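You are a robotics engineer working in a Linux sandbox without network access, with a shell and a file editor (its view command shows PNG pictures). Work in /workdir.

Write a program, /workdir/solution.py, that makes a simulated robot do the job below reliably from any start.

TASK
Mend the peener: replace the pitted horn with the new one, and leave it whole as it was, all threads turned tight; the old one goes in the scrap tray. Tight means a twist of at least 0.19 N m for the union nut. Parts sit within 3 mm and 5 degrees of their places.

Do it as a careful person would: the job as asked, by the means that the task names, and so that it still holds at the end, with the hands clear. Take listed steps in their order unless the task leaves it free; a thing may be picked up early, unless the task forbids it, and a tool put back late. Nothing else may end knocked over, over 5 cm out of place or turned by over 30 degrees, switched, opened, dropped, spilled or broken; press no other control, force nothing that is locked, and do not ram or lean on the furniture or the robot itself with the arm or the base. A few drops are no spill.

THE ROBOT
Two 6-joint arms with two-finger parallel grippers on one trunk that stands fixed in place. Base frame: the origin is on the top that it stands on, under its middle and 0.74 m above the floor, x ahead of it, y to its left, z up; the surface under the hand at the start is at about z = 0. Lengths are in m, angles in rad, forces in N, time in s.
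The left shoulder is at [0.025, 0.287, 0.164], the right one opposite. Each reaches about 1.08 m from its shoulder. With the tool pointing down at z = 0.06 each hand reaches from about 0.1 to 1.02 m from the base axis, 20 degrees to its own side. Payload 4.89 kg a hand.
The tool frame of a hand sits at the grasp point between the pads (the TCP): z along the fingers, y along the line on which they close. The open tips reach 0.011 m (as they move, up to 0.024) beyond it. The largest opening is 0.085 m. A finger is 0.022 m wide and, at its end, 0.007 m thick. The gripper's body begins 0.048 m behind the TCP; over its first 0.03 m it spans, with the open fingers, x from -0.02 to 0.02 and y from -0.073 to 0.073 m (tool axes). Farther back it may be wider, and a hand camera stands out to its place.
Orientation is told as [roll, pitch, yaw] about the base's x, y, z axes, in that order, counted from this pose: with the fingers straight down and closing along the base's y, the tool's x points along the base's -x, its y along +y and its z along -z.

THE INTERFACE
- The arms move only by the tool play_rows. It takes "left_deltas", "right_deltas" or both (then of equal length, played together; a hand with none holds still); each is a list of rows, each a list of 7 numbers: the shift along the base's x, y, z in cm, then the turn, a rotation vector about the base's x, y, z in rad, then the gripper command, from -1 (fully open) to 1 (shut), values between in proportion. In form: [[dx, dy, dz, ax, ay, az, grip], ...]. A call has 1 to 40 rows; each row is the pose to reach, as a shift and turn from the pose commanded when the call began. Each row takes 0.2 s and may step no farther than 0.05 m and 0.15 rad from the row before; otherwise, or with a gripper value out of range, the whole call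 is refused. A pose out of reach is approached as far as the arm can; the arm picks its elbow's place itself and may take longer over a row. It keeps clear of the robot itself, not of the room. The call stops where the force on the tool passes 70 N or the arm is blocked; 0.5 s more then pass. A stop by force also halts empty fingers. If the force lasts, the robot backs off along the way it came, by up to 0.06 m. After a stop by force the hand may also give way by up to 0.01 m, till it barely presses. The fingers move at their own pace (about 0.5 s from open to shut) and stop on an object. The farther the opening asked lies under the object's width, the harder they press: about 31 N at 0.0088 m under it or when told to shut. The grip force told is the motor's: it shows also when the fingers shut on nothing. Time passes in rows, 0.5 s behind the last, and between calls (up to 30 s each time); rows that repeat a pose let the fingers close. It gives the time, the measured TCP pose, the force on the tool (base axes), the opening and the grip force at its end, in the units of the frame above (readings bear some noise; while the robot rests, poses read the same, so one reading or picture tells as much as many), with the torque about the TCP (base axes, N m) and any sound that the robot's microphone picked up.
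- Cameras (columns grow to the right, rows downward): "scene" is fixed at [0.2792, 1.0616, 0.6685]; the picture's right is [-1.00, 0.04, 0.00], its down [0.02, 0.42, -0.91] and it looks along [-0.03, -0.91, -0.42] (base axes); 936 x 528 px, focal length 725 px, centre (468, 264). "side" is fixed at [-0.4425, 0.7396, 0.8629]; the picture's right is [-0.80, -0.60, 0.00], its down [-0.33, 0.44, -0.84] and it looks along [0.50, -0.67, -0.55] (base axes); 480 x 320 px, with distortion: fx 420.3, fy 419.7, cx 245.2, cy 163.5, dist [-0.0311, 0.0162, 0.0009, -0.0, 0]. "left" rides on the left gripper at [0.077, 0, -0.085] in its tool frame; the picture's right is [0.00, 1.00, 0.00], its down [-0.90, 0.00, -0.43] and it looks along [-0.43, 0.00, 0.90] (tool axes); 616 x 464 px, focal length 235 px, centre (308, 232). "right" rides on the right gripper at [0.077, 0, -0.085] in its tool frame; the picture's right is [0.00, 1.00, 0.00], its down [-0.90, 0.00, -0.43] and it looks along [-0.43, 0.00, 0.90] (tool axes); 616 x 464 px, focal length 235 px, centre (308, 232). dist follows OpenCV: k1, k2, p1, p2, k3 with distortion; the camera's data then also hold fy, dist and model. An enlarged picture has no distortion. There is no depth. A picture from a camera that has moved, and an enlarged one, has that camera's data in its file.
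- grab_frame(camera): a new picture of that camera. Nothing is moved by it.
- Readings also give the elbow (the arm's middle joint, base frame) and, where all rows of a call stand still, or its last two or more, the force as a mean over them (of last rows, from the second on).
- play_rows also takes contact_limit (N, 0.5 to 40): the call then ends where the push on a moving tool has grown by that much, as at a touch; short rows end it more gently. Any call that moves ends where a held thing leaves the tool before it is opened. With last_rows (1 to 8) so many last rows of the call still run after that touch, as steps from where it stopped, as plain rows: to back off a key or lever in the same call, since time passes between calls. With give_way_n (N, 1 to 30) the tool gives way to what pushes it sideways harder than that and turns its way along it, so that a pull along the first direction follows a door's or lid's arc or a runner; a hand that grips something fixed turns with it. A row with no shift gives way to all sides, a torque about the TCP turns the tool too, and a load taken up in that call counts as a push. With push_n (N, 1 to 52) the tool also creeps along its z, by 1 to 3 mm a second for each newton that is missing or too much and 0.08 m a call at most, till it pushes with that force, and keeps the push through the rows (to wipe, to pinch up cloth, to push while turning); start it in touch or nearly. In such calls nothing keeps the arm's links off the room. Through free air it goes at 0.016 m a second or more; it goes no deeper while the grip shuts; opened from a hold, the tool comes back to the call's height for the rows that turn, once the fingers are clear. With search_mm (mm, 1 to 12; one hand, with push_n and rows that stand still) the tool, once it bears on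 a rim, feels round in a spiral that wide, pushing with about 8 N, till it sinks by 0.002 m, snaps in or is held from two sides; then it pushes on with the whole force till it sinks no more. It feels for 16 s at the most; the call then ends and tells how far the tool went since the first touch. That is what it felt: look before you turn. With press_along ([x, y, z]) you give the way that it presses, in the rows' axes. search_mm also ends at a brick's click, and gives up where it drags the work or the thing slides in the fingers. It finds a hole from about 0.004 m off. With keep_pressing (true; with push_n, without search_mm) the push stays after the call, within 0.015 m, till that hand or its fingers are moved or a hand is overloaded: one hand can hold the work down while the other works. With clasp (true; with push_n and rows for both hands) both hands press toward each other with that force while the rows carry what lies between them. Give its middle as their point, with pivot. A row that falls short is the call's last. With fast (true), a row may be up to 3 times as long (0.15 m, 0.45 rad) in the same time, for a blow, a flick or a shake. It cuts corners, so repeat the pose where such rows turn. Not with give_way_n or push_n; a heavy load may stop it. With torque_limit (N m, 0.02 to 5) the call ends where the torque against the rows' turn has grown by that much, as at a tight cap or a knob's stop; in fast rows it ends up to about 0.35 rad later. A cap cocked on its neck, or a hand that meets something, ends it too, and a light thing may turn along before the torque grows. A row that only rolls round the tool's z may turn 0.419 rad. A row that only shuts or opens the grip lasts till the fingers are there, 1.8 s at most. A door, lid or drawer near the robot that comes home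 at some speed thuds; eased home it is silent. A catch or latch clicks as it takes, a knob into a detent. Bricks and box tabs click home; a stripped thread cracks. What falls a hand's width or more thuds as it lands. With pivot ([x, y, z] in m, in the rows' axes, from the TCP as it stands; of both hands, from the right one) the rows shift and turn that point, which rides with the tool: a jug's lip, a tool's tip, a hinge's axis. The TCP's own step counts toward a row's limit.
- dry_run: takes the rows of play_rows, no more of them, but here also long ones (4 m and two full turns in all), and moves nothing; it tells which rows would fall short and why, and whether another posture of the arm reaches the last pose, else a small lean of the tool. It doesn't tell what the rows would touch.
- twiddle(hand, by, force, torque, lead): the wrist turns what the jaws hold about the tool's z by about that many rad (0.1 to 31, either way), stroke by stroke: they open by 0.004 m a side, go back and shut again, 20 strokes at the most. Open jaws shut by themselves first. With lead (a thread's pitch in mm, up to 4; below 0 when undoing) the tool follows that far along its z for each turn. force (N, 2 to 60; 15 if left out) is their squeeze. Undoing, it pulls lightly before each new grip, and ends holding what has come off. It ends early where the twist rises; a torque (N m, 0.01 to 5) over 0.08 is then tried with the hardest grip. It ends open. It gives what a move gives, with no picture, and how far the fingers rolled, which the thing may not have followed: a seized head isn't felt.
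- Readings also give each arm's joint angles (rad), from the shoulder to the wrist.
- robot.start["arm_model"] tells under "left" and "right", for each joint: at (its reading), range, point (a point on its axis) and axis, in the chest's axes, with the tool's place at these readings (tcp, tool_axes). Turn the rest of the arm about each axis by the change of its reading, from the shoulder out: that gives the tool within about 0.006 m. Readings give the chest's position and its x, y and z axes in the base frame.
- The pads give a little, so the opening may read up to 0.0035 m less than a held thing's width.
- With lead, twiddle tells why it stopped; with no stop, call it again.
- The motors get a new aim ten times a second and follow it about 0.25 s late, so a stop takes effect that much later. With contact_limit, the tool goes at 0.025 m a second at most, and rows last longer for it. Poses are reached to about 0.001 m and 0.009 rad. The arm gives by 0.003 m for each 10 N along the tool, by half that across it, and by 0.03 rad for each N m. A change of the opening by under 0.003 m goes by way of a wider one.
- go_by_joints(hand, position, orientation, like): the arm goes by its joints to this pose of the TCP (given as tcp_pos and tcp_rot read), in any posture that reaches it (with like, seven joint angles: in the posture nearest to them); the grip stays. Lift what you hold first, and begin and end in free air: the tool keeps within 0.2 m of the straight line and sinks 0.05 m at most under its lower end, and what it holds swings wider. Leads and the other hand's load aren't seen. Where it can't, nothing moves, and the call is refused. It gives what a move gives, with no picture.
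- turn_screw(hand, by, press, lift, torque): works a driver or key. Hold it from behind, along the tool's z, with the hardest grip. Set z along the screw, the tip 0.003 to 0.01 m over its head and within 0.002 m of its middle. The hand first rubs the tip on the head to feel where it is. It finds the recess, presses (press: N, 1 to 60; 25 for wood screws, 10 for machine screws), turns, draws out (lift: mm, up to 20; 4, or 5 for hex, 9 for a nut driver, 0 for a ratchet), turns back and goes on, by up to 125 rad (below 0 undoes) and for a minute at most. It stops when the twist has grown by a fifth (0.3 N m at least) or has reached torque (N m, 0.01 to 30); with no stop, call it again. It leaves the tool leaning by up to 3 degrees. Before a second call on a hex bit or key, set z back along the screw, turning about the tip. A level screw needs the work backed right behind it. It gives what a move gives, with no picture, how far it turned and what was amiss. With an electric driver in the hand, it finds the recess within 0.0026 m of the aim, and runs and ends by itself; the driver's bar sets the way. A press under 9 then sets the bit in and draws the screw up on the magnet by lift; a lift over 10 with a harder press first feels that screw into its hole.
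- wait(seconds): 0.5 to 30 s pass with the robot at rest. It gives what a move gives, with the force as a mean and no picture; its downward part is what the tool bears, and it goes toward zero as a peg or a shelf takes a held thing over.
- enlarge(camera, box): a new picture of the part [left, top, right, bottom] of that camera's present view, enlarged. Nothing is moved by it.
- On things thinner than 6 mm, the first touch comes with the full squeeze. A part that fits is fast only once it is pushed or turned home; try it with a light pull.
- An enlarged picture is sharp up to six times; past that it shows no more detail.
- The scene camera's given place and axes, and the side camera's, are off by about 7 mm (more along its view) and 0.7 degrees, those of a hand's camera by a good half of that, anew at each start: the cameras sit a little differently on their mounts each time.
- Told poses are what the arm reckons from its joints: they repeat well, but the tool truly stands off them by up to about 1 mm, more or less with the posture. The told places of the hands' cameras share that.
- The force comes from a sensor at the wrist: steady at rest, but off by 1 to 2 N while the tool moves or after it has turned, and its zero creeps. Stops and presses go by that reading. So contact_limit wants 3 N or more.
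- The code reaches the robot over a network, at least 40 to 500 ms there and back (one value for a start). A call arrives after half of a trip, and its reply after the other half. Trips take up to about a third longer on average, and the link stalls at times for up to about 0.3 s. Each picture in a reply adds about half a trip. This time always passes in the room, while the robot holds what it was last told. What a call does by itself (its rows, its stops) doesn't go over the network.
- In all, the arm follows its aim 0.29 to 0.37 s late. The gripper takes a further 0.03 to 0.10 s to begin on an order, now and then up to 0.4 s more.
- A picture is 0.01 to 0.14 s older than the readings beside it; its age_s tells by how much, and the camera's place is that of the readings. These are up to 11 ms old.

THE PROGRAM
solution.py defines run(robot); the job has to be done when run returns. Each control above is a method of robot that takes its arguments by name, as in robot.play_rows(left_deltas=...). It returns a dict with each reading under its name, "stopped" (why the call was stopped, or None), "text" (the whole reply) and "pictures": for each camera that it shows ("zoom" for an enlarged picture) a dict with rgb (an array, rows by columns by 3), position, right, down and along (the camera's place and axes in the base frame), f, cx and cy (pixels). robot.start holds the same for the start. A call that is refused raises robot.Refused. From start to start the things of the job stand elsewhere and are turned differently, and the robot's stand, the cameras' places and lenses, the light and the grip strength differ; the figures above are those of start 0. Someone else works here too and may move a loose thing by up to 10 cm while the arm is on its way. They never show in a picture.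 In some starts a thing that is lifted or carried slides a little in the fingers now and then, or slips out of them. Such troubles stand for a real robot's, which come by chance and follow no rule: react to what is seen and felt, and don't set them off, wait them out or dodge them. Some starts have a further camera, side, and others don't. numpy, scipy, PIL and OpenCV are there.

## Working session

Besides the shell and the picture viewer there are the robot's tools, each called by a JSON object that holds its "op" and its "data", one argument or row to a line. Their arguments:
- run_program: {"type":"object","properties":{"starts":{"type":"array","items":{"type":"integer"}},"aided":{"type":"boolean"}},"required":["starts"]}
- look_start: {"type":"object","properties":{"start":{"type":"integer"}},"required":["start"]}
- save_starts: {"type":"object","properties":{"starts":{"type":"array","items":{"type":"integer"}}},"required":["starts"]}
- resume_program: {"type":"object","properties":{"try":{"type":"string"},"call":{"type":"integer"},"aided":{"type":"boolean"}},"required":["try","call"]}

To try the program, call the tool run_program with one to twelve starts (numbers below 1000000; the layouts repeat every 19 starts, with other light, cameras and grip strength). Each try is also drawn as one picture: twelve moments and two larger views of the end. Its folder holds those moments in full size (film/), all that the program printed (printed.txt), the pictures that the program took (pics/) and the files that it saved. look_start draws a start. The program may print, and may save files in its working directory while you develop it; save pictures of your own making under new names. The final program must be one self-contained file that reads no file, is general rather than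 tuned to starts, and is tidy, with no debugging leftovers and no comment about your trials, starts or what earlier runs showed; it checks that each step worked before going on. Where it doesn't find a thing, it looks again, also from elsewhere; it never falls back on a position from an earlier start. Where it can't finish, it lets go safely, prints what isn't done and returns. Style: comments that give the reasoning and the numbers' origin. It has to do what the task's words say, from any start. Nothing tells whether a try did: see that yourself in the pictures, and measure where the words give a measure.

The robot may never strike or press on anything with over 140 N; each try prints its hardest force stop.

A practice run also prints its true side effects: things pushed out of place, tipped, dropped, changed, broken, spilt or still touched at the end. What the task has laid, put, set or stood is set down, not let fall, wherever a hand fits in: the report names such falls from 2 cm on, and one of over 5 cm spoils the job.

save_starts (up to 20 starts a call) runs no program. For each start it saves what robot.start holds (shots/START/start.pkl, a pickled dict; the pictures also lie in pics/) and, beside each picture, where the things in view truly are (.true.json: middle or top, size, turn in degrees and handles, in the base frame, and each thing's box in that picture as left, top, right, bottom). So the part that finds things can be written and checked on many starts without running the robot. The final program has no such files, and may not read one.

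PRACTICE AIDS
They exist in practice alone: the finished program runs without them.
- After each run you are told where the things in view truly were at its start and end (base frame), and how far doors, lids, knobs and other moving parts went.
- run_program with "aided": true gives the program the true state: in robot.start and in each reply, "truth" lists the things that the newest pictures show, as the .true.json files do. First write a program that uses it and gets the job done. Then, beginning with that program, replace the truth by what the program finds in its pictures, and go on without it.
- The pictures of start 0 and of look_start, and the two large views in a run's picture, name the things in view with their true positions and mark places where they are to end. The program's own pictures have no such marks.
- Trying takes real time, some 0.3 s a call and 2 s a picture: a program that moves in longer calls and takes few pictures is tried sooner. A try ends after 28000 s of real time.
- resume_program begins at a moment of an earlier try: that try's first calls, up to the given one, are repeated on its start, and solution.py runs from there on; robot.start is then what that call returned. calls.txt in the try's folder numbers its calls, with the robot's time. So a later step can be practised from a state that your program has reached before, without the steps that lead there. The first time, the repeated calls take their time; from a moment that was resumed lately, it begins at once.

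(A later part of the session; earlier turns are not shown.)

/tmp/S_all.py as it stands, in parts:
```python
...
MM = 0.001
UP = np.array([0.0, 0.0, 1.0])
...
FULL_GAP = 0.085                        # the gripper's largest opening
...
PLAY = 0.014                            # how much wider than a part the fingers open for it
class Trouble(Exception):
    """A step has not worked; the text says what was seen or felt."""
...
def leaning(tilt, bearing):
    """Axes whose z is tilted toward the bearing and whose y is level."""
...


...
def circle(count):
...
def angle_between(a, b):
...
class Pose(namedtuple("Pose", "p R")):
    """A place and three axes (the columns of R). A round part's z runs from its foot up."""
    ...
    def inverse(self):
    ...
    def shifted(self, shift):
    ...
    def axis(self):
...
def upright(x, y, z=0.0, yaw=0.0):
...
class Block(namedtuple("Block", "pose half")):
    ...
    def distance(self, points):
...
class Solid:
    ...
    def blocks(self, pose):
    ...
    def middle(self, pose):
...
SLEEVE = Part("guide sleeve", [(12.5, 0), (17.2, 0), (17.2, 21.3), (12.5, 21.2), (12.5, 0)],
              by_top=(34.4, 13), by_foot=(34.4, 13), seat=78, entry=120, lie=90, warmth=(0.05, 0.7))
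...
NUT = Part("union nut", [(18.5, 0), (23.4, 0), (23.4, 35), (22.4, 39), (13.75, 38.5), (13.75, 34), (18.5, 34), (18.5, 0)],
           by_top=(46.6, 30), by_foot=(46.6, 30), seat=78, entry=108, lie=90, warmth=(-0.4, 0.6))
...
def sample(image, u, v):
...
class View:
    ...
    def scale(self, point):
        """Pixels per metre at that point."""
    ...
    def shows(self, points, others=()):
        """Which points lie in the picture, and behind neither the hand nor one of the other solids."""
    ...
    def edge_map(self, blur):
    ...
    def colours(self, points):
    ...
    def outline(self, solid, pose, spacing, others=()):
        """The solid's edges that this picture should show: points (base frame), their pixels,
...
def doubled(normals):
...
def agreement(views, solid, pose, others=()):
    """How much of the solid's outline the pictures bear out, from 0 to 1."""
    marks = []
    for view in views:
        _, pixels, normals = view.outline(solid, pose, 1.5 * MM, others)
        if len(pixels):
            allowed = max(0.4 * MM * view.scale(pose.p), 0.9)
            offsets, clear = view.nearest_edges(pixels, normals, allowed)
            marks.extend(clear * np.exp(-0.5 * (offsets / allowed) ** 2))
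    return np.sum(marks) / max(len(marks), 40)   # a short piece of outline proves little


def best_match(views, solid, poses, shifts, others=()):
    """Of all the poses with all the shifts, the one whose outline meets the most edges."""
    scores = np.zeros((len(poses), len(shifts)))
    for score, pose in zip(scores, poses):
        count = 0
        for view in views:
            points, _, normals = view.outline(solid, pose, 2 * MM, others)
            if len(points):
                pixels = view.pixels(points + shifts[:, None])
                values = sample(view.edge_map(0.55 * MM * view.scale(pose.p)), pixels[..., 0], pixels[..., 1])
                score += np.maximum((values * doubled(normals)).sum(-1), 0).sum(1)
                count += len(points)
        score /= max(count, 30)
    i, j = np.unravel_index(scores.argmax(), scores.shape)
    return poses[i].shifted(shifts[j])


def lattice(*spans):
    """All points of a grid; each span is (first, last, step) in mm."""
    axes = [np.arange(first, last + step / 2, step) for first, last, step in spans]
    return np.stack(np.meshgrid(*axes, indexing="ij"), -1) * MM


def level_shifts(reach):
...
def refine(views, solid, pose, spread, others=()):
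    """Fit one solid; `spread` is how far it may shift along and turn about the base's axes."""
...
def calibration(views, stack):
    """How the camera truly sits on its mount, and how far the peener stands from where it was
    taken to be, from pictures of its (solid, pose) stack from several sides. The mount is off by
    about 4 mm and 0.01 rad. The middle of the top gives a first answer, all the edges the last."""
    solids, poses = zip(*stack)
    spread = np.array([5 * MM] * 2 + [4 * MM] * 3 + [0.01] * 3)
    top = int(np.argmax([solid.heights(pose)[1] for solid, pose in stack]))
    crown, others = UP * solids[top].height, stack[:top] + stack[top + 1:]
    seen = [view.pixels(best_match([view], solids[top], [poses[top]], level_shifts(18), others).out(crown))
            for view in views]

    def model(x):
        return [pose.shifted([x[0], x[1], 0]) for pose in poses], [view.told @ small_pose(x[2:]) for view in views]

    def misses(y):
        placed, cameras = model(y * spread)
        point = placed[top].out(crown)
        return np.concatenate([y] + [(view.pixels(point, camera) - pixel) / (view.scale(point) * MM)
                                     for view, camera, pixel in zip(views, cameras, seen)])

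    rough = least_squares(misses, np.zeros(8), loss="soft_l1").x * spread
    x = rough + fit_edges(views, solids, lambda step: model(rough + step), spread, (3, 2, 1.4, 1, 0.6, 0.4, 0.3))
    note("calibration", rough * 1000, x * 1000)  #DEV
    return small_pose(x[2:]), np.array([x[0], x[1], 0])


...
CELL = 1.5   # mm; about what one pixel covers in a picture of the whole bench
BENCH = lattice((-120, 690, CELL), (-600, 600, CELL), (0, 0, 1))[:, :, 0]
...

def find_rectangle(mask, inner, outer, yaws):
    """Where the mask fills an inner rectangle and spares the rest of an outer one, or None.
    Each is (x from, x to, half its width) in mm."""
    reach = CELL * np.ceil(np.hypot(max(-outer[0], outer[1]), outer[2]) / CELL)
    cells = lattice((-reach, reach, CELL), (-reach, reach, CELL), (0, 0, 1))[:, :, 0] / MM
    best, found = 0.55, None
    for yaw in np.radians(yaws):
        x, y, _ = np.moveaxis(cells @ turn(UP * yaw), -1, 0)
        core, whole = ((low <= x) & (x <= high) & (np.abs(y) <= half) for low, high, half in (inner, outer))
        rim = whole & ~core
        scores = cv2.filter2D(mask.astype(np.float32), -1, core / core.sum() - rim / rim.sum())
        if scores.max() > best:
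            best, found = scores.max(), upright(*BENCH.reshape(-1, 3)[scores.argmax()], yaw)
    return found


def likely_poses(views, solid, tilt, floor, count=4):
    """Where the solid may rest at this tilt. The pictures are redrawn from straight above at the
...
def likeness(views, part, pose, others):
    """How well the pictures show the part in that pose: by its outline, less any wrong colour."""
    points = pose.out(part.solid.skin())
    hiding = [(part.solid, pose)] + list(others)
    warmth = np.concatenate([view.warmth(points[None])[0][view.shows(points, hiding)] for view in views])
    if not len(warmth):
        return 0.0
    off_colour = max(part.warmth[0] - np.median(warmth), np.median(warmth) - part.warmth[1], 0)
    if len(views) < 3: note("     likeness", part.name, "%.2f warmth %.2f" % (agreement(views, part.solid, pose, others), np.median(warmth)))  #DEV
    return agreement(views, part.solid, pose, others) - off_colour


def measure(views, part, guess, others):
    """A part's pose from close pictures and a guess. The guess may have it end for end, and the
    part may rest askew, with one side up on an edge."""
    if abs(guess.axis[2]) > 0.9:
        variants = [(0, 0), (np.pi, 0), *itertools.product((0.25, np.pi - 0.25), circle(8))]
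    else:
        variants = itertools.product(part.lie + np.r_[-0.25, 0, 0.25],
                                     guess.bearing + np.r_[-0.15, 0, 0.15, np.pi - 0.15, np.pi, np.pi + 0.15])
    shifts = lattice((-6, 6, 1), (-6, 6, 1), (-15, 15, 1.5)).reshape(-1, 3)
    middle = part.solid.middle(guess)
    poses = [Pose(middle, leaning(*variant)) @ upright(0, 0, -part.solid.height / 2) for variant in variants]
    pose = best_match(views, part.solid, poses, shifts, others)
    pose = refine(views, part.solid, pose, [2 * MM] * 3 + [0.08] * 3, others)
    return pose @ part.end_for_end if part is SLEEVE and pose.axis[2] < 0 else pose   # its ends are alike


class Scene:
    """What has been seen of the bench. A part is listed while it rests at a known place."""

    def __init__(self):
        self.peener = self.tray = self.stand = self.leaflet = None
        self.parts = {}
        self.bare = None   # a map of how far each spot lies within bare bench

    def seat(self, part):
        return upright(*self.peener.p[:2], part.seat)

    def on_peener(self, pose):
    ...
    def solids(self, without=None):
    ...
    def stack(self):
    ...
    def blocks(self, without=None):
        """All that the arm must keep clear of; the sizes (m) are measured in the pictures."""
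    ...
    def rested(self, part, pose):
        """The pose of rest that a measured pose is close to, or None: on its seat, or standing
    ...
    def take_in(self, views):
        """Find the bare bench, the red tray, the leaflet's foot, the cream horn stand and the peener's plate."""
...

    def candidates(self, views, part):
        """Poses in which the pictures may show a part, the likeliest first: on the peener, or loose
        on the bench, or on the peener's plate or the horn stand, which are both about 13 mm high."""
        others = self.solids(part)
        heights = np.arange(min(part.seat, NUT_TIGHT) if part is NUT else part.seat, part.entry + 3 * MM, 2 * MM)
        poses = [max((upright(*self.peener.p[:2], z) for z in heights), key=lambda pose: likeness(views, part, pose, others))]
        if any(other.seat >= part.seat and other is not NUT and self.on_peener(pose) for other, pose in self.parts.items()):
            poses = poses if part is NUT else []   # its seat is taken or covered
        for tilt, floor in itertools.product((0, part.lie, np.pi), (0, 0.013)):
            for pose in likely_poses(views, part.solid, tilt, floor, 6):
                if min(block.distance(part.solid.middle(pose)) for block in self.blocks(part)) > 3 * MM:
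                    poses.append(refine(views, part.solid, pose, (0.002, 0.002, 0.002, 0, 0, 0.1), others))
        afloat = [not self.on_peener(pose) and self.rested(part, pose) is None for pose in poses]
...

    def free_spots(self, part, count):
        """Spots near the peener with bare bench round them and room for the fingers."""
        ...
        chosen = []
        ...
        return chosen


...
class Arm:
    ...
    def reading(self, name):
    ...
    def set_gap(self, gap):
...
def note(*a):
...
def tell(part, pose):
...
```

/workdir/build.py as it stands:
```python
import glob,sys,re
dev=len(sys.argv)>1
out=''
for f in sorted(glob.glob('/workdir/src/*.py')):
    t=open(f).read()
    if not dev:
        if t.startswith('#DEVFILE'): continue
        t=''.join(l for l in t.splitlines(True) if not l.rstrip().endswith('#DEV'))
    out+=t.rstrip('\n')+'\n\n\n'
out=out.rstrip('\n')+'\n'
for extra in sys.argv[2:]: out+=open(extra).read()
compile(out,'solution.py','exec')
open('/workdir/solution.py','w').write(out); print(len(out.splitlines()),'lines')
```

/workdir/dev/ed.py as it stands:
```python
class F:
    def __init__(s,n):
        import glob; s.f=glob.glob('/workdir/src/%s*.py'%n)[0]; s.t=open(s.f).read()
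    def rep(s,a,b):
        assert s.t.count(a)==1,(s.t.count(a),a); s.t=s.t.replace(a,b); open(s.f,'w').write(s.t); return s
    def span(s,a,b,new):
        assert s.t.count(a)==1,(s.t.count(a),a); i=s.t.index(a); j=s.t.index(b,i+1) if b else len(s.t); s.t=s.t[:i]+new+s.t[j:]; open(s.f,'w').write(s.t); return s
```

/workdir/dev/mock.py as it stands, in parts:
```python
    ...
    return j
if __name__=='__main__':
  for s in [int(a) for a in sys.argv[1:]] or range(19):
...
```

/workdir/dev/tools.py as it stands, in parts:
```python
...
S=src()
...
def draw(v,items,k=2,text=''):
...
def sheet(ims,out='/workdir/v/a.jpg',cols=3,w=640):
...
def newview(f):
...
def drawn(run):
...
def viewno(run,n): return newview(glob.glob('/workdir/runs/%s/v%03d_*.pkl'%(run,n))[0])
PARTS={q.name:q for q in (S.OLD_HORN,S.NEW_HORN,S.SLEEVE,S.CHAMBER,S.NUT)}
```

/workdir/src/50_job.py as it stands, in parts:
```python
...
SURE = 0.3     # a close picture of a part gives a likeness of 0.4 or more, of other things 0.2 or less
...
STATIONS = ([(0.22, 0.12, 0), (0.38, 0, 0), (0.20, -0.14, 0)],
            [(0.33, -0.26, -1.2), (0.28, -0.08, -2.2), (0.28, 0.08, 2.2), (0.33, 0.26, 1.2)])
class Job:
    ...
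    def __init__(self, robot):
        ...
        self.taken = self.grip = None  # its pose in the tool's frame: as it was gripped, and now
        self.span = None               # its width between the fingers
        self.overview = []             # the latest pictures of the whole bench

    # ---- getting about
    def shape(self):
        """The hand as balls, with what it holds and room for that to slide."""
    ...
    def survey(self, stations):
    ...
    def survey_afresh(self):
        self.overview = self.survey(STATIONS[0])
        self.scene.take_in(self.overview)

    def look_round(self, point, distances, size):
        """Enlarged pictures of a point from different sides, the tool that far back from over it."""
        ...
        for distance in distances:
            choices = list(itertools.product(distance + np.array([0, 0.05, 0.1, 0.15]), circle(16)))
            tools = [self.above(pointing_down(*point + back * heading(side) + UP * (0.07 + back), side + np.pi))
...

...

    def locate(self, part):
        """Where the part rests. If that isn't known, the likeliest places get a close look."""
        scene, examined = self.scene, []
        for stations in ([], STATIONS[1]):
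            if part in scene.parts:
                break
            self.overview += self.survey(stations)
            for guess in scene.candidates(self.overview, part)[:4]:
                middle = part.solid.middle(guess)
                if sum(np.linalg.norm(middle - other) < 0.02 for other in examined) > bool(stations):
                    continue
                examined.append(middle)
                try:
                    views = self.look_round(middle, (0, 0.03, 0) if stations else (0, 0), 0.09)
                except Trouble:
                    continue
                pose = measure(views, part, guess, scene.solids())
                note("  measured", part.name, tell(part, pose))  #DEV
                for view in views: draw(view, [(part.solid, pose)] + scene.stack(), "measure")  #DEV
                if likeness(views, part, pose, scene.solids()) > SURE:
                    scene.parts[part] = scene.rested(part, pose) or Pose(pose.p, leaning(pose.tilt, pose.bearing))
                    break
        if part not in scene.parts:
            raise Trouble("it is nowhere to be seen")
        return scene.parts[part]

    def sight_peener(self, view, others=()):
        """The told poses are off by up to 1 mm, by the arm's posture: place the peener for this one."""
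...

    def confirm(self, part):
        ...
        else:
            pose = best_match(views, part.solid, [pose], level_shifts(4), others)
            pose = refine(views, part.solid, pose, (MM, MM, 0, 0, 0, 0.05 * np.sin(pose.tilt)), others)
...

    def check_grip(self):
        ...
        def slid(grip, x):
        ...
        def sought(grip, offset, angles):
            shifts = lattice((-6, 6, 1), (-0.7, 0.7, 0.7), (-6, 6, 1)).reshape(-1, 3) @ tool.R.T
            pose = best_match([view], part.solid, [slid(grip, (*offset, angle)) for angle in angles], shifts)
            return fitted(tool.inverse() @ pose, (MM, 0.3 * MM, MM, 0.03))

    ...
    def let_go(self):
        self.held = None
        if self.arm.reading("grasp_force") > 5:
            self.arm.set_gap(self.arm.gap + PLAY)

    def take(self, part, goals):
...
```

View /workdir/runs/013_start38/film.png

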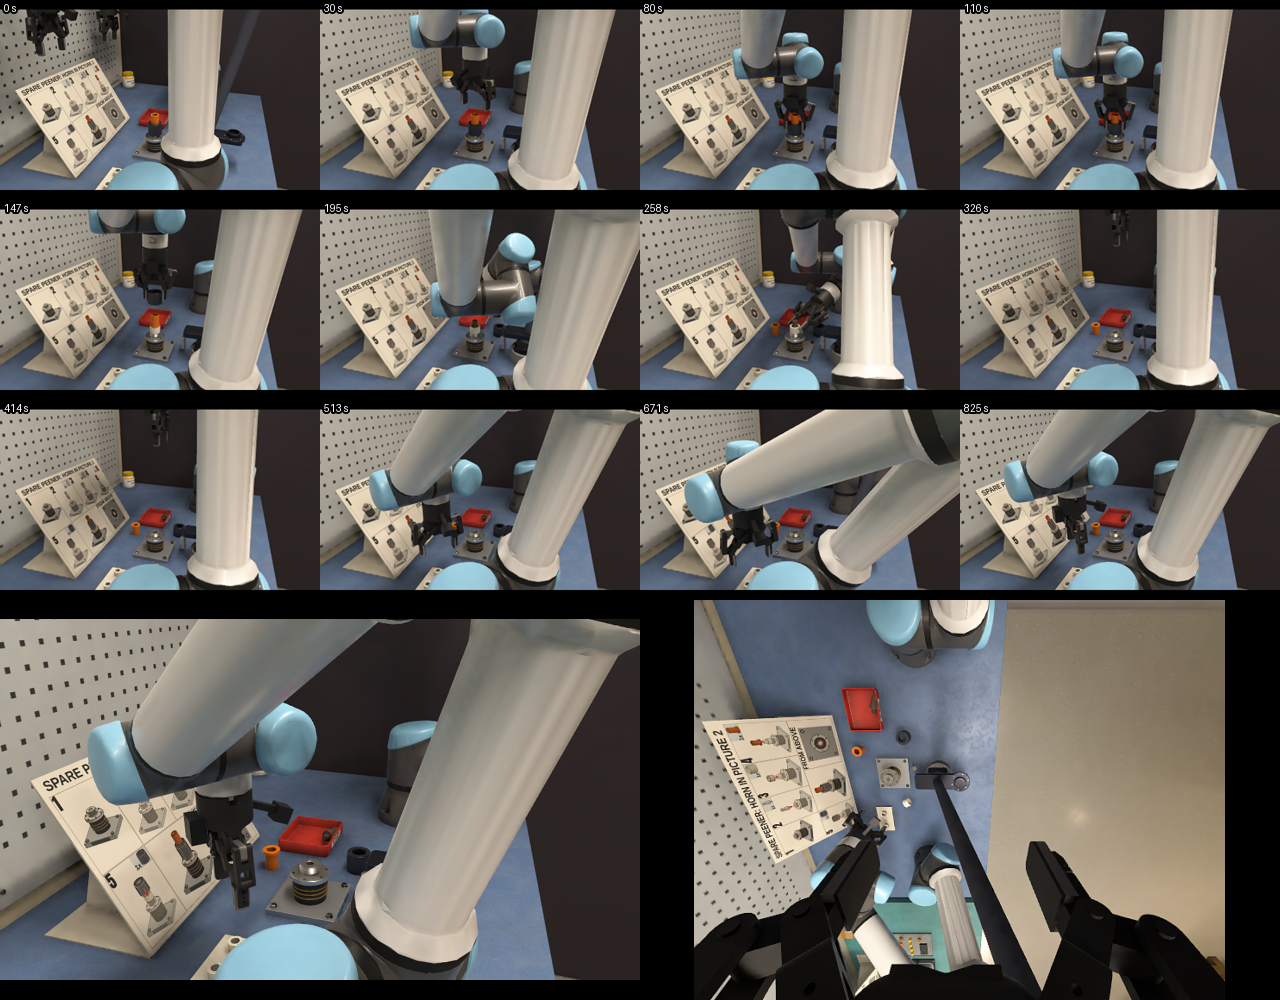

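```bash
cd /workdir && awk '/== taking off the guide/{c++} c>=1' runs/013_start51/log.txt | grep -vE "things|peener shift|marks|in hand" | cut -c1-130 | awk '/== scrapping/{s=1} /== putting on the guide/{s=0; n++} !s && n<2' | head -70
```

```text
== taking off the guide sleeve 218.5 cpu 25
  plan guide sleeve left 2.12 lean 65
     likeness guide sleeve 0.37 warmth 0.47
     likeness guide sleeve 0.64 warmth 0.46
   SOUND 102 ['head pan, tilt: [0.178, 1.141]', 'heard: thud']
TROUBLE taking off the guide sleeve it is no longer in the fingers
== taking off the guide sleeve 247.5 cpu 28
TROUBLE taking off the guide sleeve the part has slipped out of the fingers
== taking off the guide sleeve 249.2 cpu 28
  candidate guide sleeve 0.48 mid [ 0.0809 -0.2508  0.011 ] foot 0.0217 tilt 180.0 bearing -0
  candidate guide sleeve 0.48 mid [ 0.0809 -0.2509  0.011 ] foot 0.0004 tilt 0.0 bearing 0
  candidate guide sleeve 0.28 mid [ 0.0823 -0.239   0.0238] foot 0.0131 tilt 0.0 bearing 0
  candidate guide sleeve 0.28 mid [ 0.0823 -0.239   0.0238] foot 0.0344 tilt 180.0 bearing -0
  measured guide sleeve mid [ 0.0822 -0.2503  0.0107] foot 0.0001 tilt 0.5 bearing 139
     likeness guide sleeve 0.75 warmth 0.46
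== putting on the guide sleeve 362.2 cpu 46
  TEST forget guide sleeve mid [ 0.0822 -0.2503  0.0108] foot 0.0001 tilt 0.0 bearing 0
  TEST other arm
calibration [-0.9808 -0.1504 -3.773   1.4098 -0.2264 -2.7932 -8.9729  1.7717] [-0.8512 -0.1639 -4.2685  1.0918 -2.0475 -3.3101 -6.
     likeness guide sleeve 0.22 warmth 0.35
     likeness guide sleeve 0.23 warmth 0.35
     likeness guide sleeve 0.23 warmth 0.35
     likeness guide sleeve 0.19 warmth 0.36
     likeness guide sleeve 0.14 warmth 0.37
     likeness guide sleeve 0.10 warmth 0.37
     likeness guide sleeve 0.10 warmth 0.36
     likeness guide sleeve 0.12 warmth 0.36
     likeness guide sleeve 0.15 warmth 0.35
     likeness guide sleeve 0.18 warmth 0.34
     likeness guide sleeve 0.16 warmth 0.34
     likeness guide sleeve 0.13 warmth 0.33
     likeness guide sleeve 0.10 warmth 0.32
     likeness guide sleeve 0.09 warmth 0.32
     likeness guide sleeve 0.09 warmth 0.32
     likeness guide sleeve 0.08 warmth 0.34
     likeness guide sleeve 0.07 warmth 0.32
     likeness guide sleeve 0.07 warmth 0.32
     likeness guide sleeve 0.08 warmth 0.34
     likeness guide sleeve 0.08 warmth 0.35
     likeness guide sleeve 0.08 warmth 0.34
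     likeness guide sleeve 0.06 warmth 0.35
     likeness guide sleeve 0.05 warmth 0.35
     likeness guide sleeve 0.23 warmth 0.35
     likeness guide sleeve 0.62 warmth 0.40
     likeness guide sleeve 0.52 warmth 0.40
     likeness guide sleeve 0.21 warmth 0.44
     likeness guide sleeve 0.22 warmth 0.28
     likeness guide sleeve 0.09 warmth 0.46
     likeness guide sleeve 0.08 warmth 1.53
     likeness guide sleeve 0.26 warmth 0.28
     likeness guide sleeve 0.12 warmth 1.57
     likeness guide sleeve 0.25 warmth 0.28
     likeness guide sleeve 0.14 warmth 0.45
     likeness guide sleeve 0.62 warmth 0.40
     likeness guide sleeve 0.52 warmth 0.40
  candidate guide sleeve 0.62 mid [ 0.0807 -0.2504  0.0108] foot 0.0001 tilt 0.0 bearing 0
  candidate guide sleeve 0.62 mid [ 0.0807 -0.2502  0.0109] foot 0.0215 tilt 180.0 bearing -0
  candidate guide sleeve 0.44 mid [ 0.0829 -0.2394  0.0231] foot 0.0337 tilt 180.0 bearing 0
  candidate guide sleeve 0.44 mid [ 0.0829 -0.2394  0.0231] foot 0.0124 tilt 0.0 bearing 0
  candidate guide sleeve 0.6 mid [ 0.0808 -0.2502  0.011 ] foot 0.0003 tilt 0.0 bearing 0
  candidate guide sleeve 0.6 mid [ 0.0808 -0.2502  0.011 ] foot 0.0216 tilt 180.0 bearing -0
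  candidate guide sleeve 0.26 mid [ 0.0866 -0.2433  0.022 ] foot 0.0113 tilt 0.0 bearing 0
  candidate guide sleeve 0.26 mid [ 0.0866 -0.2433  0.022 ] foot 0.0326 tilt 180.0 bearing 0
TROUBLE putting on the guide sleeve it is nowhere to be seen
```

```bash
cd /workdir/dev && cat > t12.py <<'E'
from tools import *
def overviews(run):
    sets=[]; cur=[]
    for f in sorted(glob.glob('/workdir/runs/%s/v*_whole.pkl'%run)):
        v=newview(f); v.n=int(f.split('/v')[-1][:3])
        k=[i for i,s in enumerate(S.STATIONS[0]) if np.linalg.norm(v.tool.p-(s[0],s[1],.36))<.005]
        if not k: continue
        if k[0]==0: cur=[]; sets.append(cur)
        cur.append(v)
    z=[newview(f) for f in sorted(glob.glob('/workdir/runs/%s/v00[89]_*.pkl'%run))][0]
    for v in sets[0]: v.camera=v.told@z.told.inverse()@z.camera
    return sets
def change(views,earlier,z):
    grid=S.BENCH+S.UP*z; maps=[]
    for v in views:
        for e in earlier:
            if np.linalg.norm(v.camera.p-e.camera.p)<.02:
                shown=v.shows(grid)&e.shows(grid)
                r=cv2.GaussianBlur(np.log((v.colours(grid)+12.)/(e.colours(grid)+12.)),(0,0),1); r-=np.median(r[shown],0)
                maps.append(np.where(shown,np.linalg.norm(r@(2.5*np.eye(3)-.65),axis=-1),np.inf))
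    m=np.min(maps,0); return np.where(np.isfinite(m),m,0)
if __name__=='__main__':
    ims=[]
    for run,k in (('013_start38',-1),('012_start26',1),('013_start41',1),('013_start44',-3),('013_start47',1),('013_start54',-2)):
        o=overviews(run); print(run,len(o))
        m=change(o[k],o[0],.014); ims+=[o[k][-1].colours(S.BENCH+S.UP*.014)[50:450,100:700],np.repeat(np.uint8(np.clip(m*400,0,255))[50:450,100:700,None],3,2)]
    sheet(ims,cols=4,w=480)
E
python3 t12.py
```

```text
013_start38 8
012_start26 8
013_start41 4
013_start44 8
013_start47 4
013_start54 11
```

View /workdir/v/a.jpg

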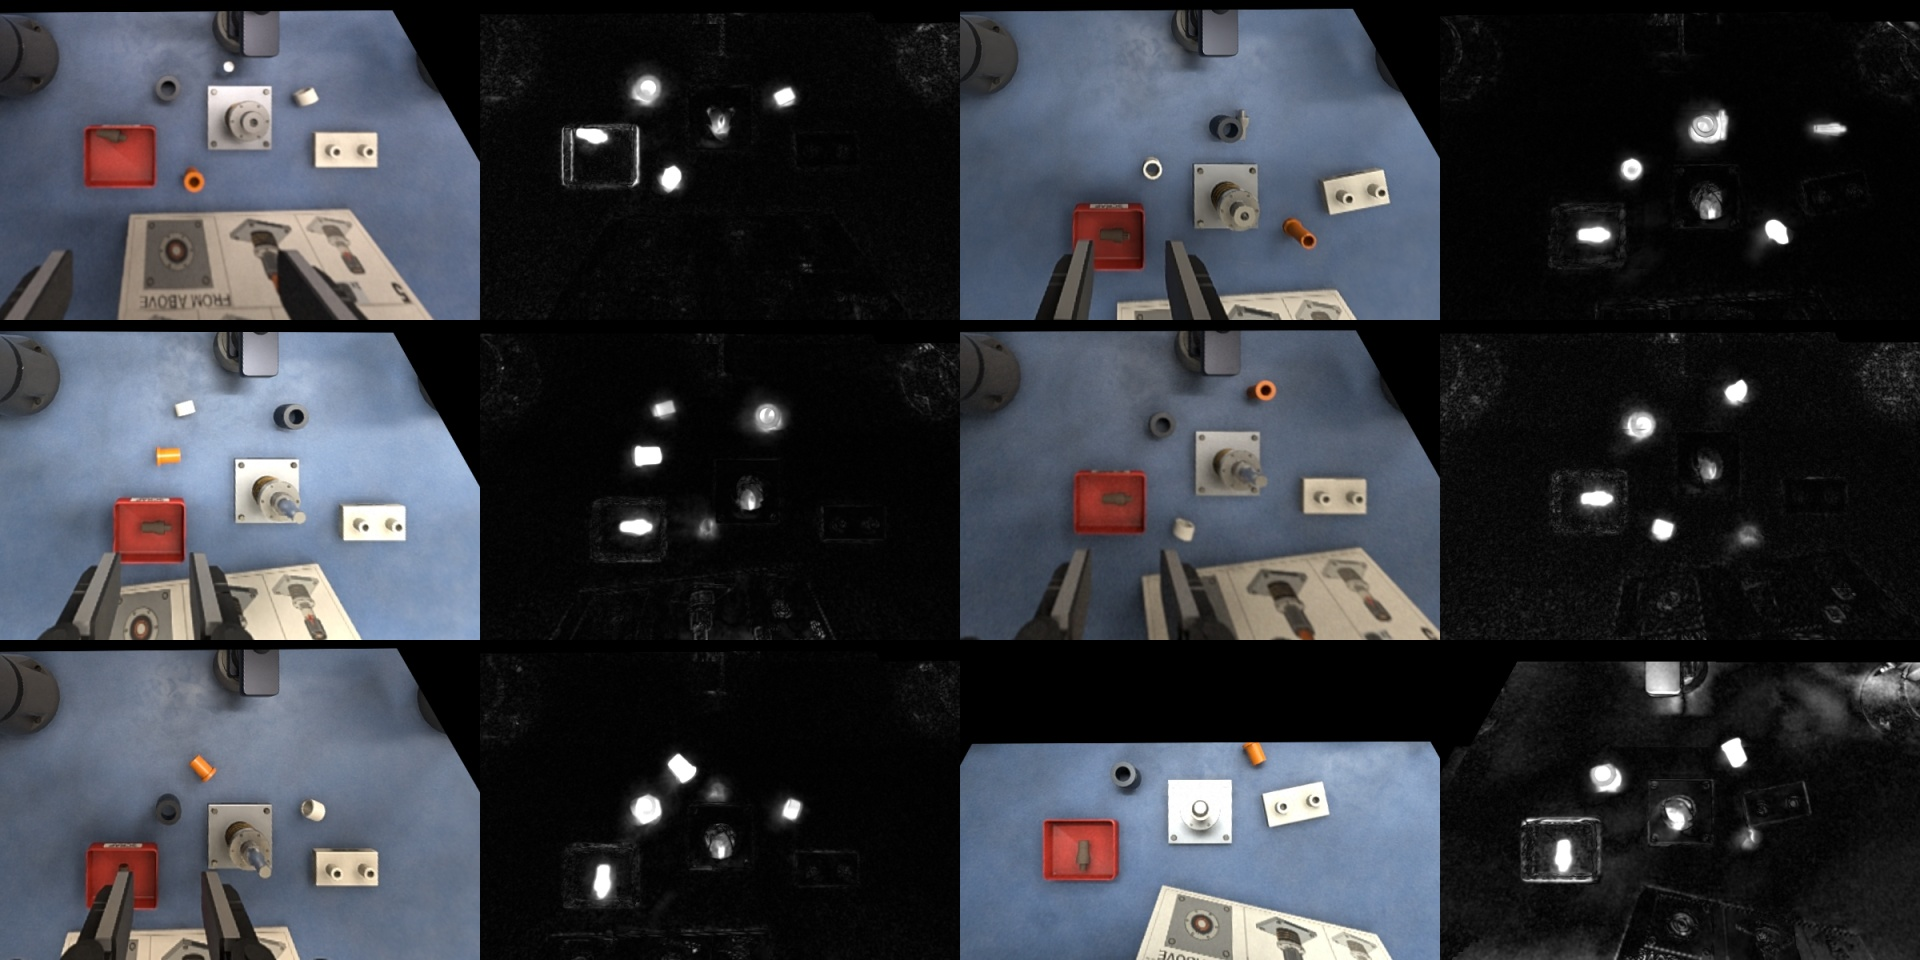

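```bash
cd /workdir/dev && cat > e25.py <<'E'
from ed import F
f=F('20')
f.span("def best_match(","def lattice",'''def best_matches(views, solid, poses, shifts, others=(), blur=0.55 * MM):
    """Each pose at the shift where its outline meets the most edges, the best of them first."""
    scores = np.zeros((len(poses), len(shifts)))
    for score, pose in zip(scores, poses):
        count = 0
        for view in views:
            points, _, normals = view.outline(solid, pose, 3.5 * blur, others)
            if len(points):
                pixels = view.pixels(points + shifts[:, None])
                values = sample(view.edge_map(blur * view.scale(pose.p)), pixels[..., 0], pixels[..., 1])
                score += np.maximum((values * doubled(normals)).sum(-1), 0).sum(1)
                count += len(points)
        score /= max(count, 30)
    return [poses[i].shifted(shifts[scores[i].argmax()]) for i in np.argsort(-scores.max(1))]


''')
f.rep("best_match([view], solids[top], [poses[top]], level_shifts(18), others)","best_matches([view], solids[top], [poses[top]], level_shifts(18), others)[0]")
f.rep("allowed = max(0.4 * MM * view.scale(pose.p), 0.9)","allowed = max(0.4 * MM * view.scale(pose.p), 0.002 * view.f, 0.9)   # pixels")
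f=F('30')
f.rep('''def find_rectangle(''','''def changes(views, earlier, z):
    """A map of how much all the pictures differ, at height z, from earlier ones taken from the
    same places. Hue weighs more than brightness, which the arm's shadow changes too."""
    grid, least = BENCH + UP * z, np.full(BENCH.shape[:2], np.inf)
    for new, old in itertools.product(views, earlier):
        if np.linalg.norm(new.camera.p - old.camera.p) < 0.03:
            shown = new.shows(grid) & old.shows(grid)
            ratio = cv2.GaussianBlur(np.log((new.colours(grid) + 12.0) / (old.colours(grid) + 12.0)), (0, 0), 1)
            change = np.linalg.norm((ratio - np.median(ratio[shown], 0)) @ (2.5 * np.eye(3) - 0.65), axis=-1)
            least[shown] = np.minimum(least, change)[shown]
    return np.where(np.isfinite(least), least, 0)


def find_rectangle(''')
f.span("def measure(","\n\nclass Scene",'''def measure(views, part, middle, others):
    """A part's pose from close pictures, given roughly its middle. It may stand on either end or
    lie, and do so askew, with one side up on an edge."""
    variants = [(0, 0), (np.pi, 0), *itertools.product((0.25, np.pi - 0.25), circle(8)),
                *itertools.product(part.lie + np.r_[-0.25, 0, 0.25], circle(30))]
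    poses = [Pose(middle, leaning(*variant)) @ upright(0, 0, -part.solid.height / 2) for variant in variants]
    coarse = lattice((-12, 12, 2), (-12, 12, 2), (-18, 18, 3)).reshape(-1, 3)
    fine = lattice((-2, 2, 1), (-2, 2, 1), (-3, 3, 1.5)).reshape(-1, 3)
    poses = best_matches(views, part.solid, poses, coarse, others, 1.1 * MM)[:10]
    poses = [refine(views, part.solid, pose, [2 * MM] * 3 + [0.08] * 3, others)
             for pose in best_matches(views, part.solid, poses, fine, others)[:5]]
    pose = max(poses, key=lambda pose: agreement(views, part.solid, pose, others))
    return pose @ part.end_for_end if part is SLEEVE and pose.axis[2] < 0 else pose   # its ends are alike
''')
f.span("    def candidates(self","    def free_spots",'''    def back_on_peener(self, views, part):
        """(mark, point) for a part that has fallen onto the peener, unless its seat is taken or covered."""
        if part is not NUT and any(self.on_peener(pose) and other.seat >= part.seat for other, pose in self.parts.items()):
            return []
        poses = [upright(*self.peener.p[:2], z) for z in np.arange(part.seat - 6 * MM, part.entry + 3 * MM, 2 * MM)]
        marks = [likeness(views, part, pose, self.solids()) for pose in poses]
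        return [(max(marks), part.solid.middle(poses[np.argmax(marks)]))]

    def fresh_spots(self, views, earlier):
        """(mark, point) where the bench has changed, and no known part accounts for it."""
        grid, change = BENCH + UP * 0.015, changes(views, earlier, 0.015)
        for block in (block for solid, pose in self.solids() for block in solid.blocks(pose)):
            change[block.distance(grid) < 6 * MM] = 0
        change = cv2.GaussianBlur(np.minimum(change, 0.6), (0, 0), 9 / CELL)
        peaks = np.argwhere((change == ndimage.maximum_filter(change, 21)) & (change > 0.08))
        return [(change[i, j], BENCH[i, j] + UP * 0.024) for i, j in peaks]

    def lookalikes(self, views, part):
        """(mark, point) where the pictures show something of the part's shape: on the bench, or on
        the peener's plate or the horn stand, which are both about 13 mm high."""
        found, others = [], self.solids()
        for tilt, floor in itertools.product((0, part.lie, np.pi), (0, 0.013)):
            for pose in likely_poses(views, part.solid, tilt, floor, 6):
                if min(block.distance(part.solid.middle(pose)) for block in self.blocks()) > 3 * MM:
                    pose = refine(views, part.solid, pose, (0.002, 0.002, 0.002, 0, 0, 0.1), others)
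                    afloat = self.rested(part, pose) is None
                    found.append((likeness(views, part, pose, others) - 0.08 * afloat, part.solid.middle(pose)))
        return found

    def candidates(self, views, earlier, part):
        """Points where a lost part may be, the likeliest first."""
        found = self.back_on_peener(views, part) + self.fresh_spots(views, earlier) + self.lookalikes(views, part)
        points = []
        for mark, point in sorted(found, key=lambda pair: -pair[0]):
            if mark > 0.1 and all(np.linalg.norm((point - other) * (1, 1, 0.5)) > 0.012 for other in points):
                points.append(point)
                if len(points) < 5: note("  candidate", part.name, round(mark, 2), point)  #DEV
        return points

''')
f.rep('''if len(views) < 3: note(''','''if views[0].f > 300: note(''')
f=F('50')
f.rep('''        self.overview = []             # the latest pictures of the whole bench
''','''        self.first_overview = self.overview = []   # pictures of the whole bench
''')
f.span("    def locate(self","    def sight_peener",'''    def locate(self, part):
        """Where the part rests. If that isn't known, the likeliest places get a close look; after
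        that, the bench is surveyed from other sides and the close looks are more thorough."""
        scene = self.scene
        for stations, distances in (([], (0, 0)), (STATIONS[1], (0, 0.03, 0))):
            if part in scene.parts:
                break
            self.overview = self.overview + self.survey(stations)
            for point in scene.candidates(self.overview, self.first_overview, part)[:4]:
                try:
                    views = self.look_round(point, distances, 0.1)
                except Trouble:
                    continue
                pose = measure(views, part, point, scene.solids())
                note("  measured", part.name, tell(part, pose))  #DEV
                for view in views: draw(view, [(part.solid, pose)] + scene.stack(), "measure")  #DEV
                if likeness(views, part, pose, scene.solids()) > SURE:
                    scene.parts[part] = scene.rested(part, pose) or Pose(pose.p, leaning(pose.tilt, pose.bearing))
                    break
        if part not in scene.parts:
            raise Trouble("it is nowhere to be seen")
        return scene.parts[part]

''')
f.rep("best_match(views, part.solid, [pose], level_shifts(4), others)","best_matches(views, part.solid, [pose], level_shifts(4), others)[0]")
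f.rep("pose = best_match([view], part.solid, [slid(grip, (*offset, angle)) for angle in angles], shifts)","pose = best_matches([view], part.solid, [slid(grip, (*offset, angle)) for angle in angles], shifts)[0]")
f.rep("np.array([0, 0.05, 0.1, 0.15])","np.array([0, 0.05, 0.1, 0.15, 0.22, 0.3])")
f.rep('''                scene.take_in(self.overview)
            if scene.tray''','''                scene.take_in(self.overview)
                self.first_overview = self.overview
            if scene.tray''')
f.rep('''        if self.arm.reading("grasp_force") > 5:
            self.arm.set_gap(self.arm.gap + PLAY)
''','''        self.arm.set_gap(self.span + PLAY)
''')
f.rep("self.span = None               # its","self.span = FULL_GAP           # its")
E
python3 e25.py; cd ..; python3 build.py dev; cd dev; cat > t13.py <<'E'
from tools import *
import itertools,re
rng=np.random.default_rng(0)
for run in sys.argv[1:]:
    D=[d for d in drawn(run) if d[1]=='measure']
    for n,g in itertools.groupby(D,key=lambda d:d[0]):
        g=list(g); items=g[0][2]; part=PARTS[items[0][0]]; old=S.Pose(*items[0][1])
        others=[(PARTS[a].solid if a in PARTS else S.BODY,S.Pose(*b)) for a,b in items[1:]]
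        views=[viewno(run,n-k) for k in range(len(g))]
        a0=S.agreement(views,part.solid,old,others)
        if a0<.3 and rng.random()<.8: continue
        t=time.time(); p=S.measure(views,part,part.solid.middle(old)+rng.uniform(-1,1,3)*(.008,.008,.013),others)
        print(run,n,part.name,'tilt %.0f'%np.degrees(old.tilt),'old %.2f new %.2f'%(a0,S.agreement(views,part.solid,p,others)),'d %.1f mm %.1f deg'%(np.linalg.norm(part.solid.middle(p)-part.solid.middle(old))*1000,np.degrees(S.angle_between(p.axis,old.axis))),'%.1fs'%(time.time()-t),flush=True)
E
(python3 t13.py $(cd ../runs; ls -d 012*) > /tmp/a.txt 2>&1 & python3 t13.py $(cd ../runs; ls -d 013*) > /tmp/b.txt 2>&1; wait); cat /tmp/a.txt /tmp/b.txt | sed 's/01._start//'
```

```text
1693 lines
19 9 new horn tilt 0 old 0.67 new 0.67 d 0.0 mm 0.0 deg 2.9s
20 9 new horn tilt 95 old 0.55 new 0.55 d 0.0 mm 0.0 deg 2.7s
20 16 union nut tilt 0 old 0.61 new 0.62 d 0.2 mm 0.3 deg 3.7s
22 9 new horn tilt 0 old 0.65 new 0.65 d 0.0 mm 0.0 deg 2.9s
23 9 new horn tilt 0 old 0.65 new 0.65 d 0.0 mm 0.0 deg 3.2s
24 9 new horn tilt 0 old 0.69 new 0.69 d 0.0 mm 0.0 deg 3.2s
26 9 new horn tilt 96 old 0.62 new 0.62 d 0.0 mm 0.0 deg 3.3s
26 36 new horn tilt 95 old 0.55 new 0.55 d 0.0 mm 0.0 deg 3.0s
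26 41 new horn tilt 95 old 0.56 new 0.56 d 0.0 mm 0.0 deg 3.2s
26 46 new horn tilt 95 old 0.57 new 0.57 d 0.0 mm 0.0 deg 3.1s
26 51 new horn tilt 96 old 0.58 new 0.58 d 0.0 mm 0.0 deg 2.6s
26 56 new horn tilt 96 old 0.57 new 0.57 d 0.0 mm 0.0 deg 2.6s
26 61 new horn tilt 95 old 0.56 new 0.56 d 0.0 mm 0.0 deg 2.2s
26 66 new horn tilt 95 old 0.57 new 0.57 d 0.0 mm 0.0 deg 2.9s
27 9 new horn tilt 96 old 0.58 new 0.58 d 0.0 mm 0.1 deg 3.1s
27 28 guide sleeve tilt 2 old 0.69 new 0.69 d 0.1 mm 0.3 deg 2.1s
27 59 union nut tilt 0 old 0.61 new 0.61 d 0.0 mm 0.0 deg 4.4s
30 9 new horn tilt 0 old 0.67 new 0.67 d 0.0 mm 0.0 deg 3.0s
31 9 new horn tilt 1 old 0.67 new 0.67 d 0.0 mm 0.0 deg 2.2s
33 9 new horn tilt 0 old 0.65 new 0.65 d 0.0 mm 0.0 deg 2.4s
33 46 shot chamber tilt 0 old 0.80 new 0.80 d 0.0 mm 0.0 deg 2.8s
36 9 new horn tilt 96 old 0.60 new 0.60 d 0.0 mm 0.0 deg 2.2s
37 9 new horn tilt 0 old 0.66 new 0.66 d 0.1 mm 0.0 deg 2.3s
38 9 new horn tilt 0 old 0.65 new 0.65 d 0.0 mm 0.0 deg 2.9s
38 46 pitted horn tilt 164 old 0.23 new 0.26 d 11.9 mm 1.2 deg 2.4s
38 55 pitted horn tilt 14 old 0.10 new 0.20 d 16.8 mm 170.0 deg 3.7s
38 71 pitted horn tilt 15 old 0.13 new 0.26 d 22.5 mm 169.3 deg 4.3s
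38 100 pitted horn tilt 97 old 0.22 new 0.26 d 16.9 mm 69.9 deg 4.5s
38 132 pitted horn tilt 14 old 0.14 new 0.30 d 17.5 mm 172.5 deg 4.5s
41 9 new horn tilt 0 old 0.62 new 0.62 d 0.0 mm 0.0 deg 3.2s
41 45 guide sleeve tilt 89 old 0.56 new 0.57 d 0.1 mm 0.4 deg 3.0s
41 57 shot chamber tilt 96 old 0.66 new 0.66 d 0.0 mm 0.0 deg 3.5s
41 69 union nut tilt 0 old 0.59 new 0.59 d 0.1 mm 0.0 deg 3.5s
44 9 new horn tilt 0 old 0.63 new 0.63 d 0.0 mm 0.0 deg 2.2s
44 63 guide sleeve tilt 89 old 0.58 new 0.58 d 0.1 mm 0.2 deg 2.9s
44 79 shot chamber tilt 180 old 0.75 new 0.75 d 0.0 mm 0.0 deg 3.6s
44 96 union nut tilt 1 old 0.48 new 0.48 d 0.0 mm 0.0 deg 4.3s
47 9 new horn tilt 0 old 0.66 new 0.66 d 0.0 mm 0.0 deg 3.1s
47 45 guide sleeve tilt 89 old 0.60 new 0.59 d 0.2 mm 0.3 deg 2.6s
47 61 shot chamber tilt 97 old 0.65 new 0.65 d 0.0 mm 0.0 deg 2.8s
47 72 union nut tilt 0 old 0.66 new 0.66 d 0.1 mm 0.2 deg 3.3s
51 9 new horn tilt 0 old 0.67 new 0.67 d 0.0 mm 0.0 deg 2.2s
51 29 guide sleeve tilt 1 old 0.75 new 0.75 d 0.1 mm 0.1 deg 2.0s
54 9 new horn tilt 0 old 0.66 new 0.66 d 0.0 mm 0.0 deg 2.5s
54 70 guide sleeve tilt 89 old 0.60 new 0.59 d 0.1 mm 0.2 deg 2.2s
54 81 shot chamber tilt 96 old 0.66 new 0.66 d 0.0 mm 0.0 deg 3.5s
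54 92 union nut tilt 0 old 0.51 new 0.51 d 0.0 mm 0.0 deg 3.1s
```

```bash
cd /workdir && cat > dev/st.py <<'E'
import sys,glob,re,numpy as np,collections
W=collections.defaultdict(list); H=[]
for pat in sys.argv[1:]:
  for f in glob.glob('/workdir/runs/%s_*/log.txt'%pat):
    L=open(f).read().split('\n')
    for i,l in enumerate(L):
        m=re.match(r'\s+likeness (.*) (-?[\d.]+) warmth (-?[\d.]+)',l)
        if m and not L[i-1].strip().startswith('likeness'):
            k=L[i-1].split()[0]; k={'in':'under'}.get(k,k)
            if k=='measured' and float(m[2])<.33: continue
            W[m[1],k].append((float(m[2]),float(m[3]),f.split('/')[-2]))
        m=re.match(r'\s+in hand \d+ .*\| .*\| ([\d.]+) ',l)
        if m: H.append(float(m[1]))
for k,v in sorted(W.items()):
    a=np.array([x[:2] for x in v]); print(k,len(a),'mark',np.sort(a[:,0])[:4],np.median(a[:,0]).round(2),'warmth',np.percentile(a[a[:,0]>.25,1],[0,5,50,95,100]).round(2) if (a[:,0]>.25).any() else '',v[a[:,0].argmin()][2])
print('hand',len(H),np.sort(H)[:8],np.median(H))
E
python3 dev/st.py 012 013; grep -h -B3 -A3 "no way" runs/013_start41/log.txt | cut -c1-250 | head -20
```

```text
('guide sleeve', 'measured') 6 mark [0.56 0.58 0.6  0.6 ] 0.6 warmth [0.41 0.41 0.44 0.48 0.49] 013_start41
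('guide sleeve', 'moved') 47 mark [0.57 0.59 0.61 0.62] 0.74 warmth [0.29 0.38 0.46 0.49 0.5 ] 013_start44
('guide sleeve', 'peener') 51 mark [0.37 0.42 0.43 0.44] 0.64 warmth [0.43 0.44 0.47 0.5  0.52] 013_start51
('guide sleeve', 'things') 10 mark [0.15 0.2  0.22 0.22] 0.22 warmth [0.46 0.46 0.46 0.46 0.46] 013_start54
('guide sleeve', 'under') 4 mark [0.64 0.66 0.66 0.68] 0.66 warmth [0.38 0.38 0.41 0.47 0.48] 013_start44
('new horn', 'measured') 25 mark [0.55 0.58 0.58 0.59] 0.62 warmth [0.15 0.15 0.22 0.35 0.37] 012_start20
('new horn', 'moved') 37 mark [0.5  0.54 0.56 0.59] 0.62 warmth [0.13 0.15 0.34 0.4  0.42] 012_start31
('new horn', 'peener') 16 mark [0.51 0.54 0.57 0.57] 0.62 warmth [0.31 0.33 0.36 0.41 0.41] 013_start44
('new horn', 'under') 4 mark [0.3  0.41 0.49 0.62] 0.45 warmth [0.28 0.29 0.34 0.41 0.42] 013_start44
('pitted horn', 'moved') 32 mark [0.58 0.61 0.61 0.64] 0.7 warmth [0.67 0.69 0.8  1.07 1.1 ] 013_start54
('pitted horn', 'peener') 36 mark [0.41 0.44 0.49 0.53] 0.62 warmth [0.56 0.6  0.66 0.71 0.71] 012_start26
('shot chamber', 'measured') 5 mark [0.65 0.66 0.66 0.75] 0.66 warmth [1.43 1.51 1.91 2.28 2.29] 013_start47
('shot chamber', 'moved') 59 mark [0.07 0.58 0.61 0.62] 0.77 warmth [0.97 1.2  1.83 2.49 2.72] 012_start33
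('shot chamber', 'peener') 51 mark [0.62 0.63 0.63 0.64] 0.77 warmth [1.   1.1  1.54 2.46 2.6 ] 013_start38
('shot chamber', 'things') 3 mark [0.23 0.24 0.26] 0.24 warmth [0.43 0.43 0.43 0.43 0.43] 013_start47
('shot chamber', 'under') 4 mark [0.69 0.71 0.72 0.76] 0.72 warmth [1.22 1.26 1.69 1.9  1.9 ] 013_start54
('union nut', 'measured') 6 mark [0.48 0.51 0.59 0.61] 0.6 warmth [0.2  0.2  0.24 0.27 0.27] 013_start44
('union nut', 'moved') 48 mark [0.07 0.47 0.47 0.47] 0.6 warmth [0.18 0.2  0.25 0.3  0.37] 012_start27
('union nut', 'peener') 96 mark [0.49 0.5  0.5  0.51] 0.57 warmth [0.14 0.19 0.28 0.33 0.35] 012_start24
('union nut', 'things') 3 mark [0.05 0.07 0.08] 0.07 warmth  013_start54
hand 103 [0.49 0.5  0.52 0.52 0.53 0.54 0.55 0.56] 0.66
  TEST forget shot chamber mid [ 0.2083 -0.1342  0.0155] foot 0.0176 tilt 96.0 bearing 92
  TEST other arm
   dry left hand would fall short: row 10, 11, 12, 13, 14, 15 (row 10: the arm would meet the robot's body; short by 0.031 m and 0.087 rad; another posture of the arm reaches the last pose)
  no way to [-0.074   0.1599  0.68  ] [-0. -0. -1.] dry run
TROUBLE putting on the shot chamber the left arm finds no way there
== putting on the shot chamber 434.2 cpu 50
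things ('tray', (array([ 0.345, -0.171]), 0)) ('leaflet', (array([ 0.444 , -0.0585]), 6)) ('stand', (array([0.021, 0.51 ]), -27)) ('plate', (array([0.2715, 0.048 ]), 0))
  candidate shot chamber 0.41 mid [ 0.2082 -0.1362  0.0144] foot 0.0166 tilt 96.0 bearing 92
```

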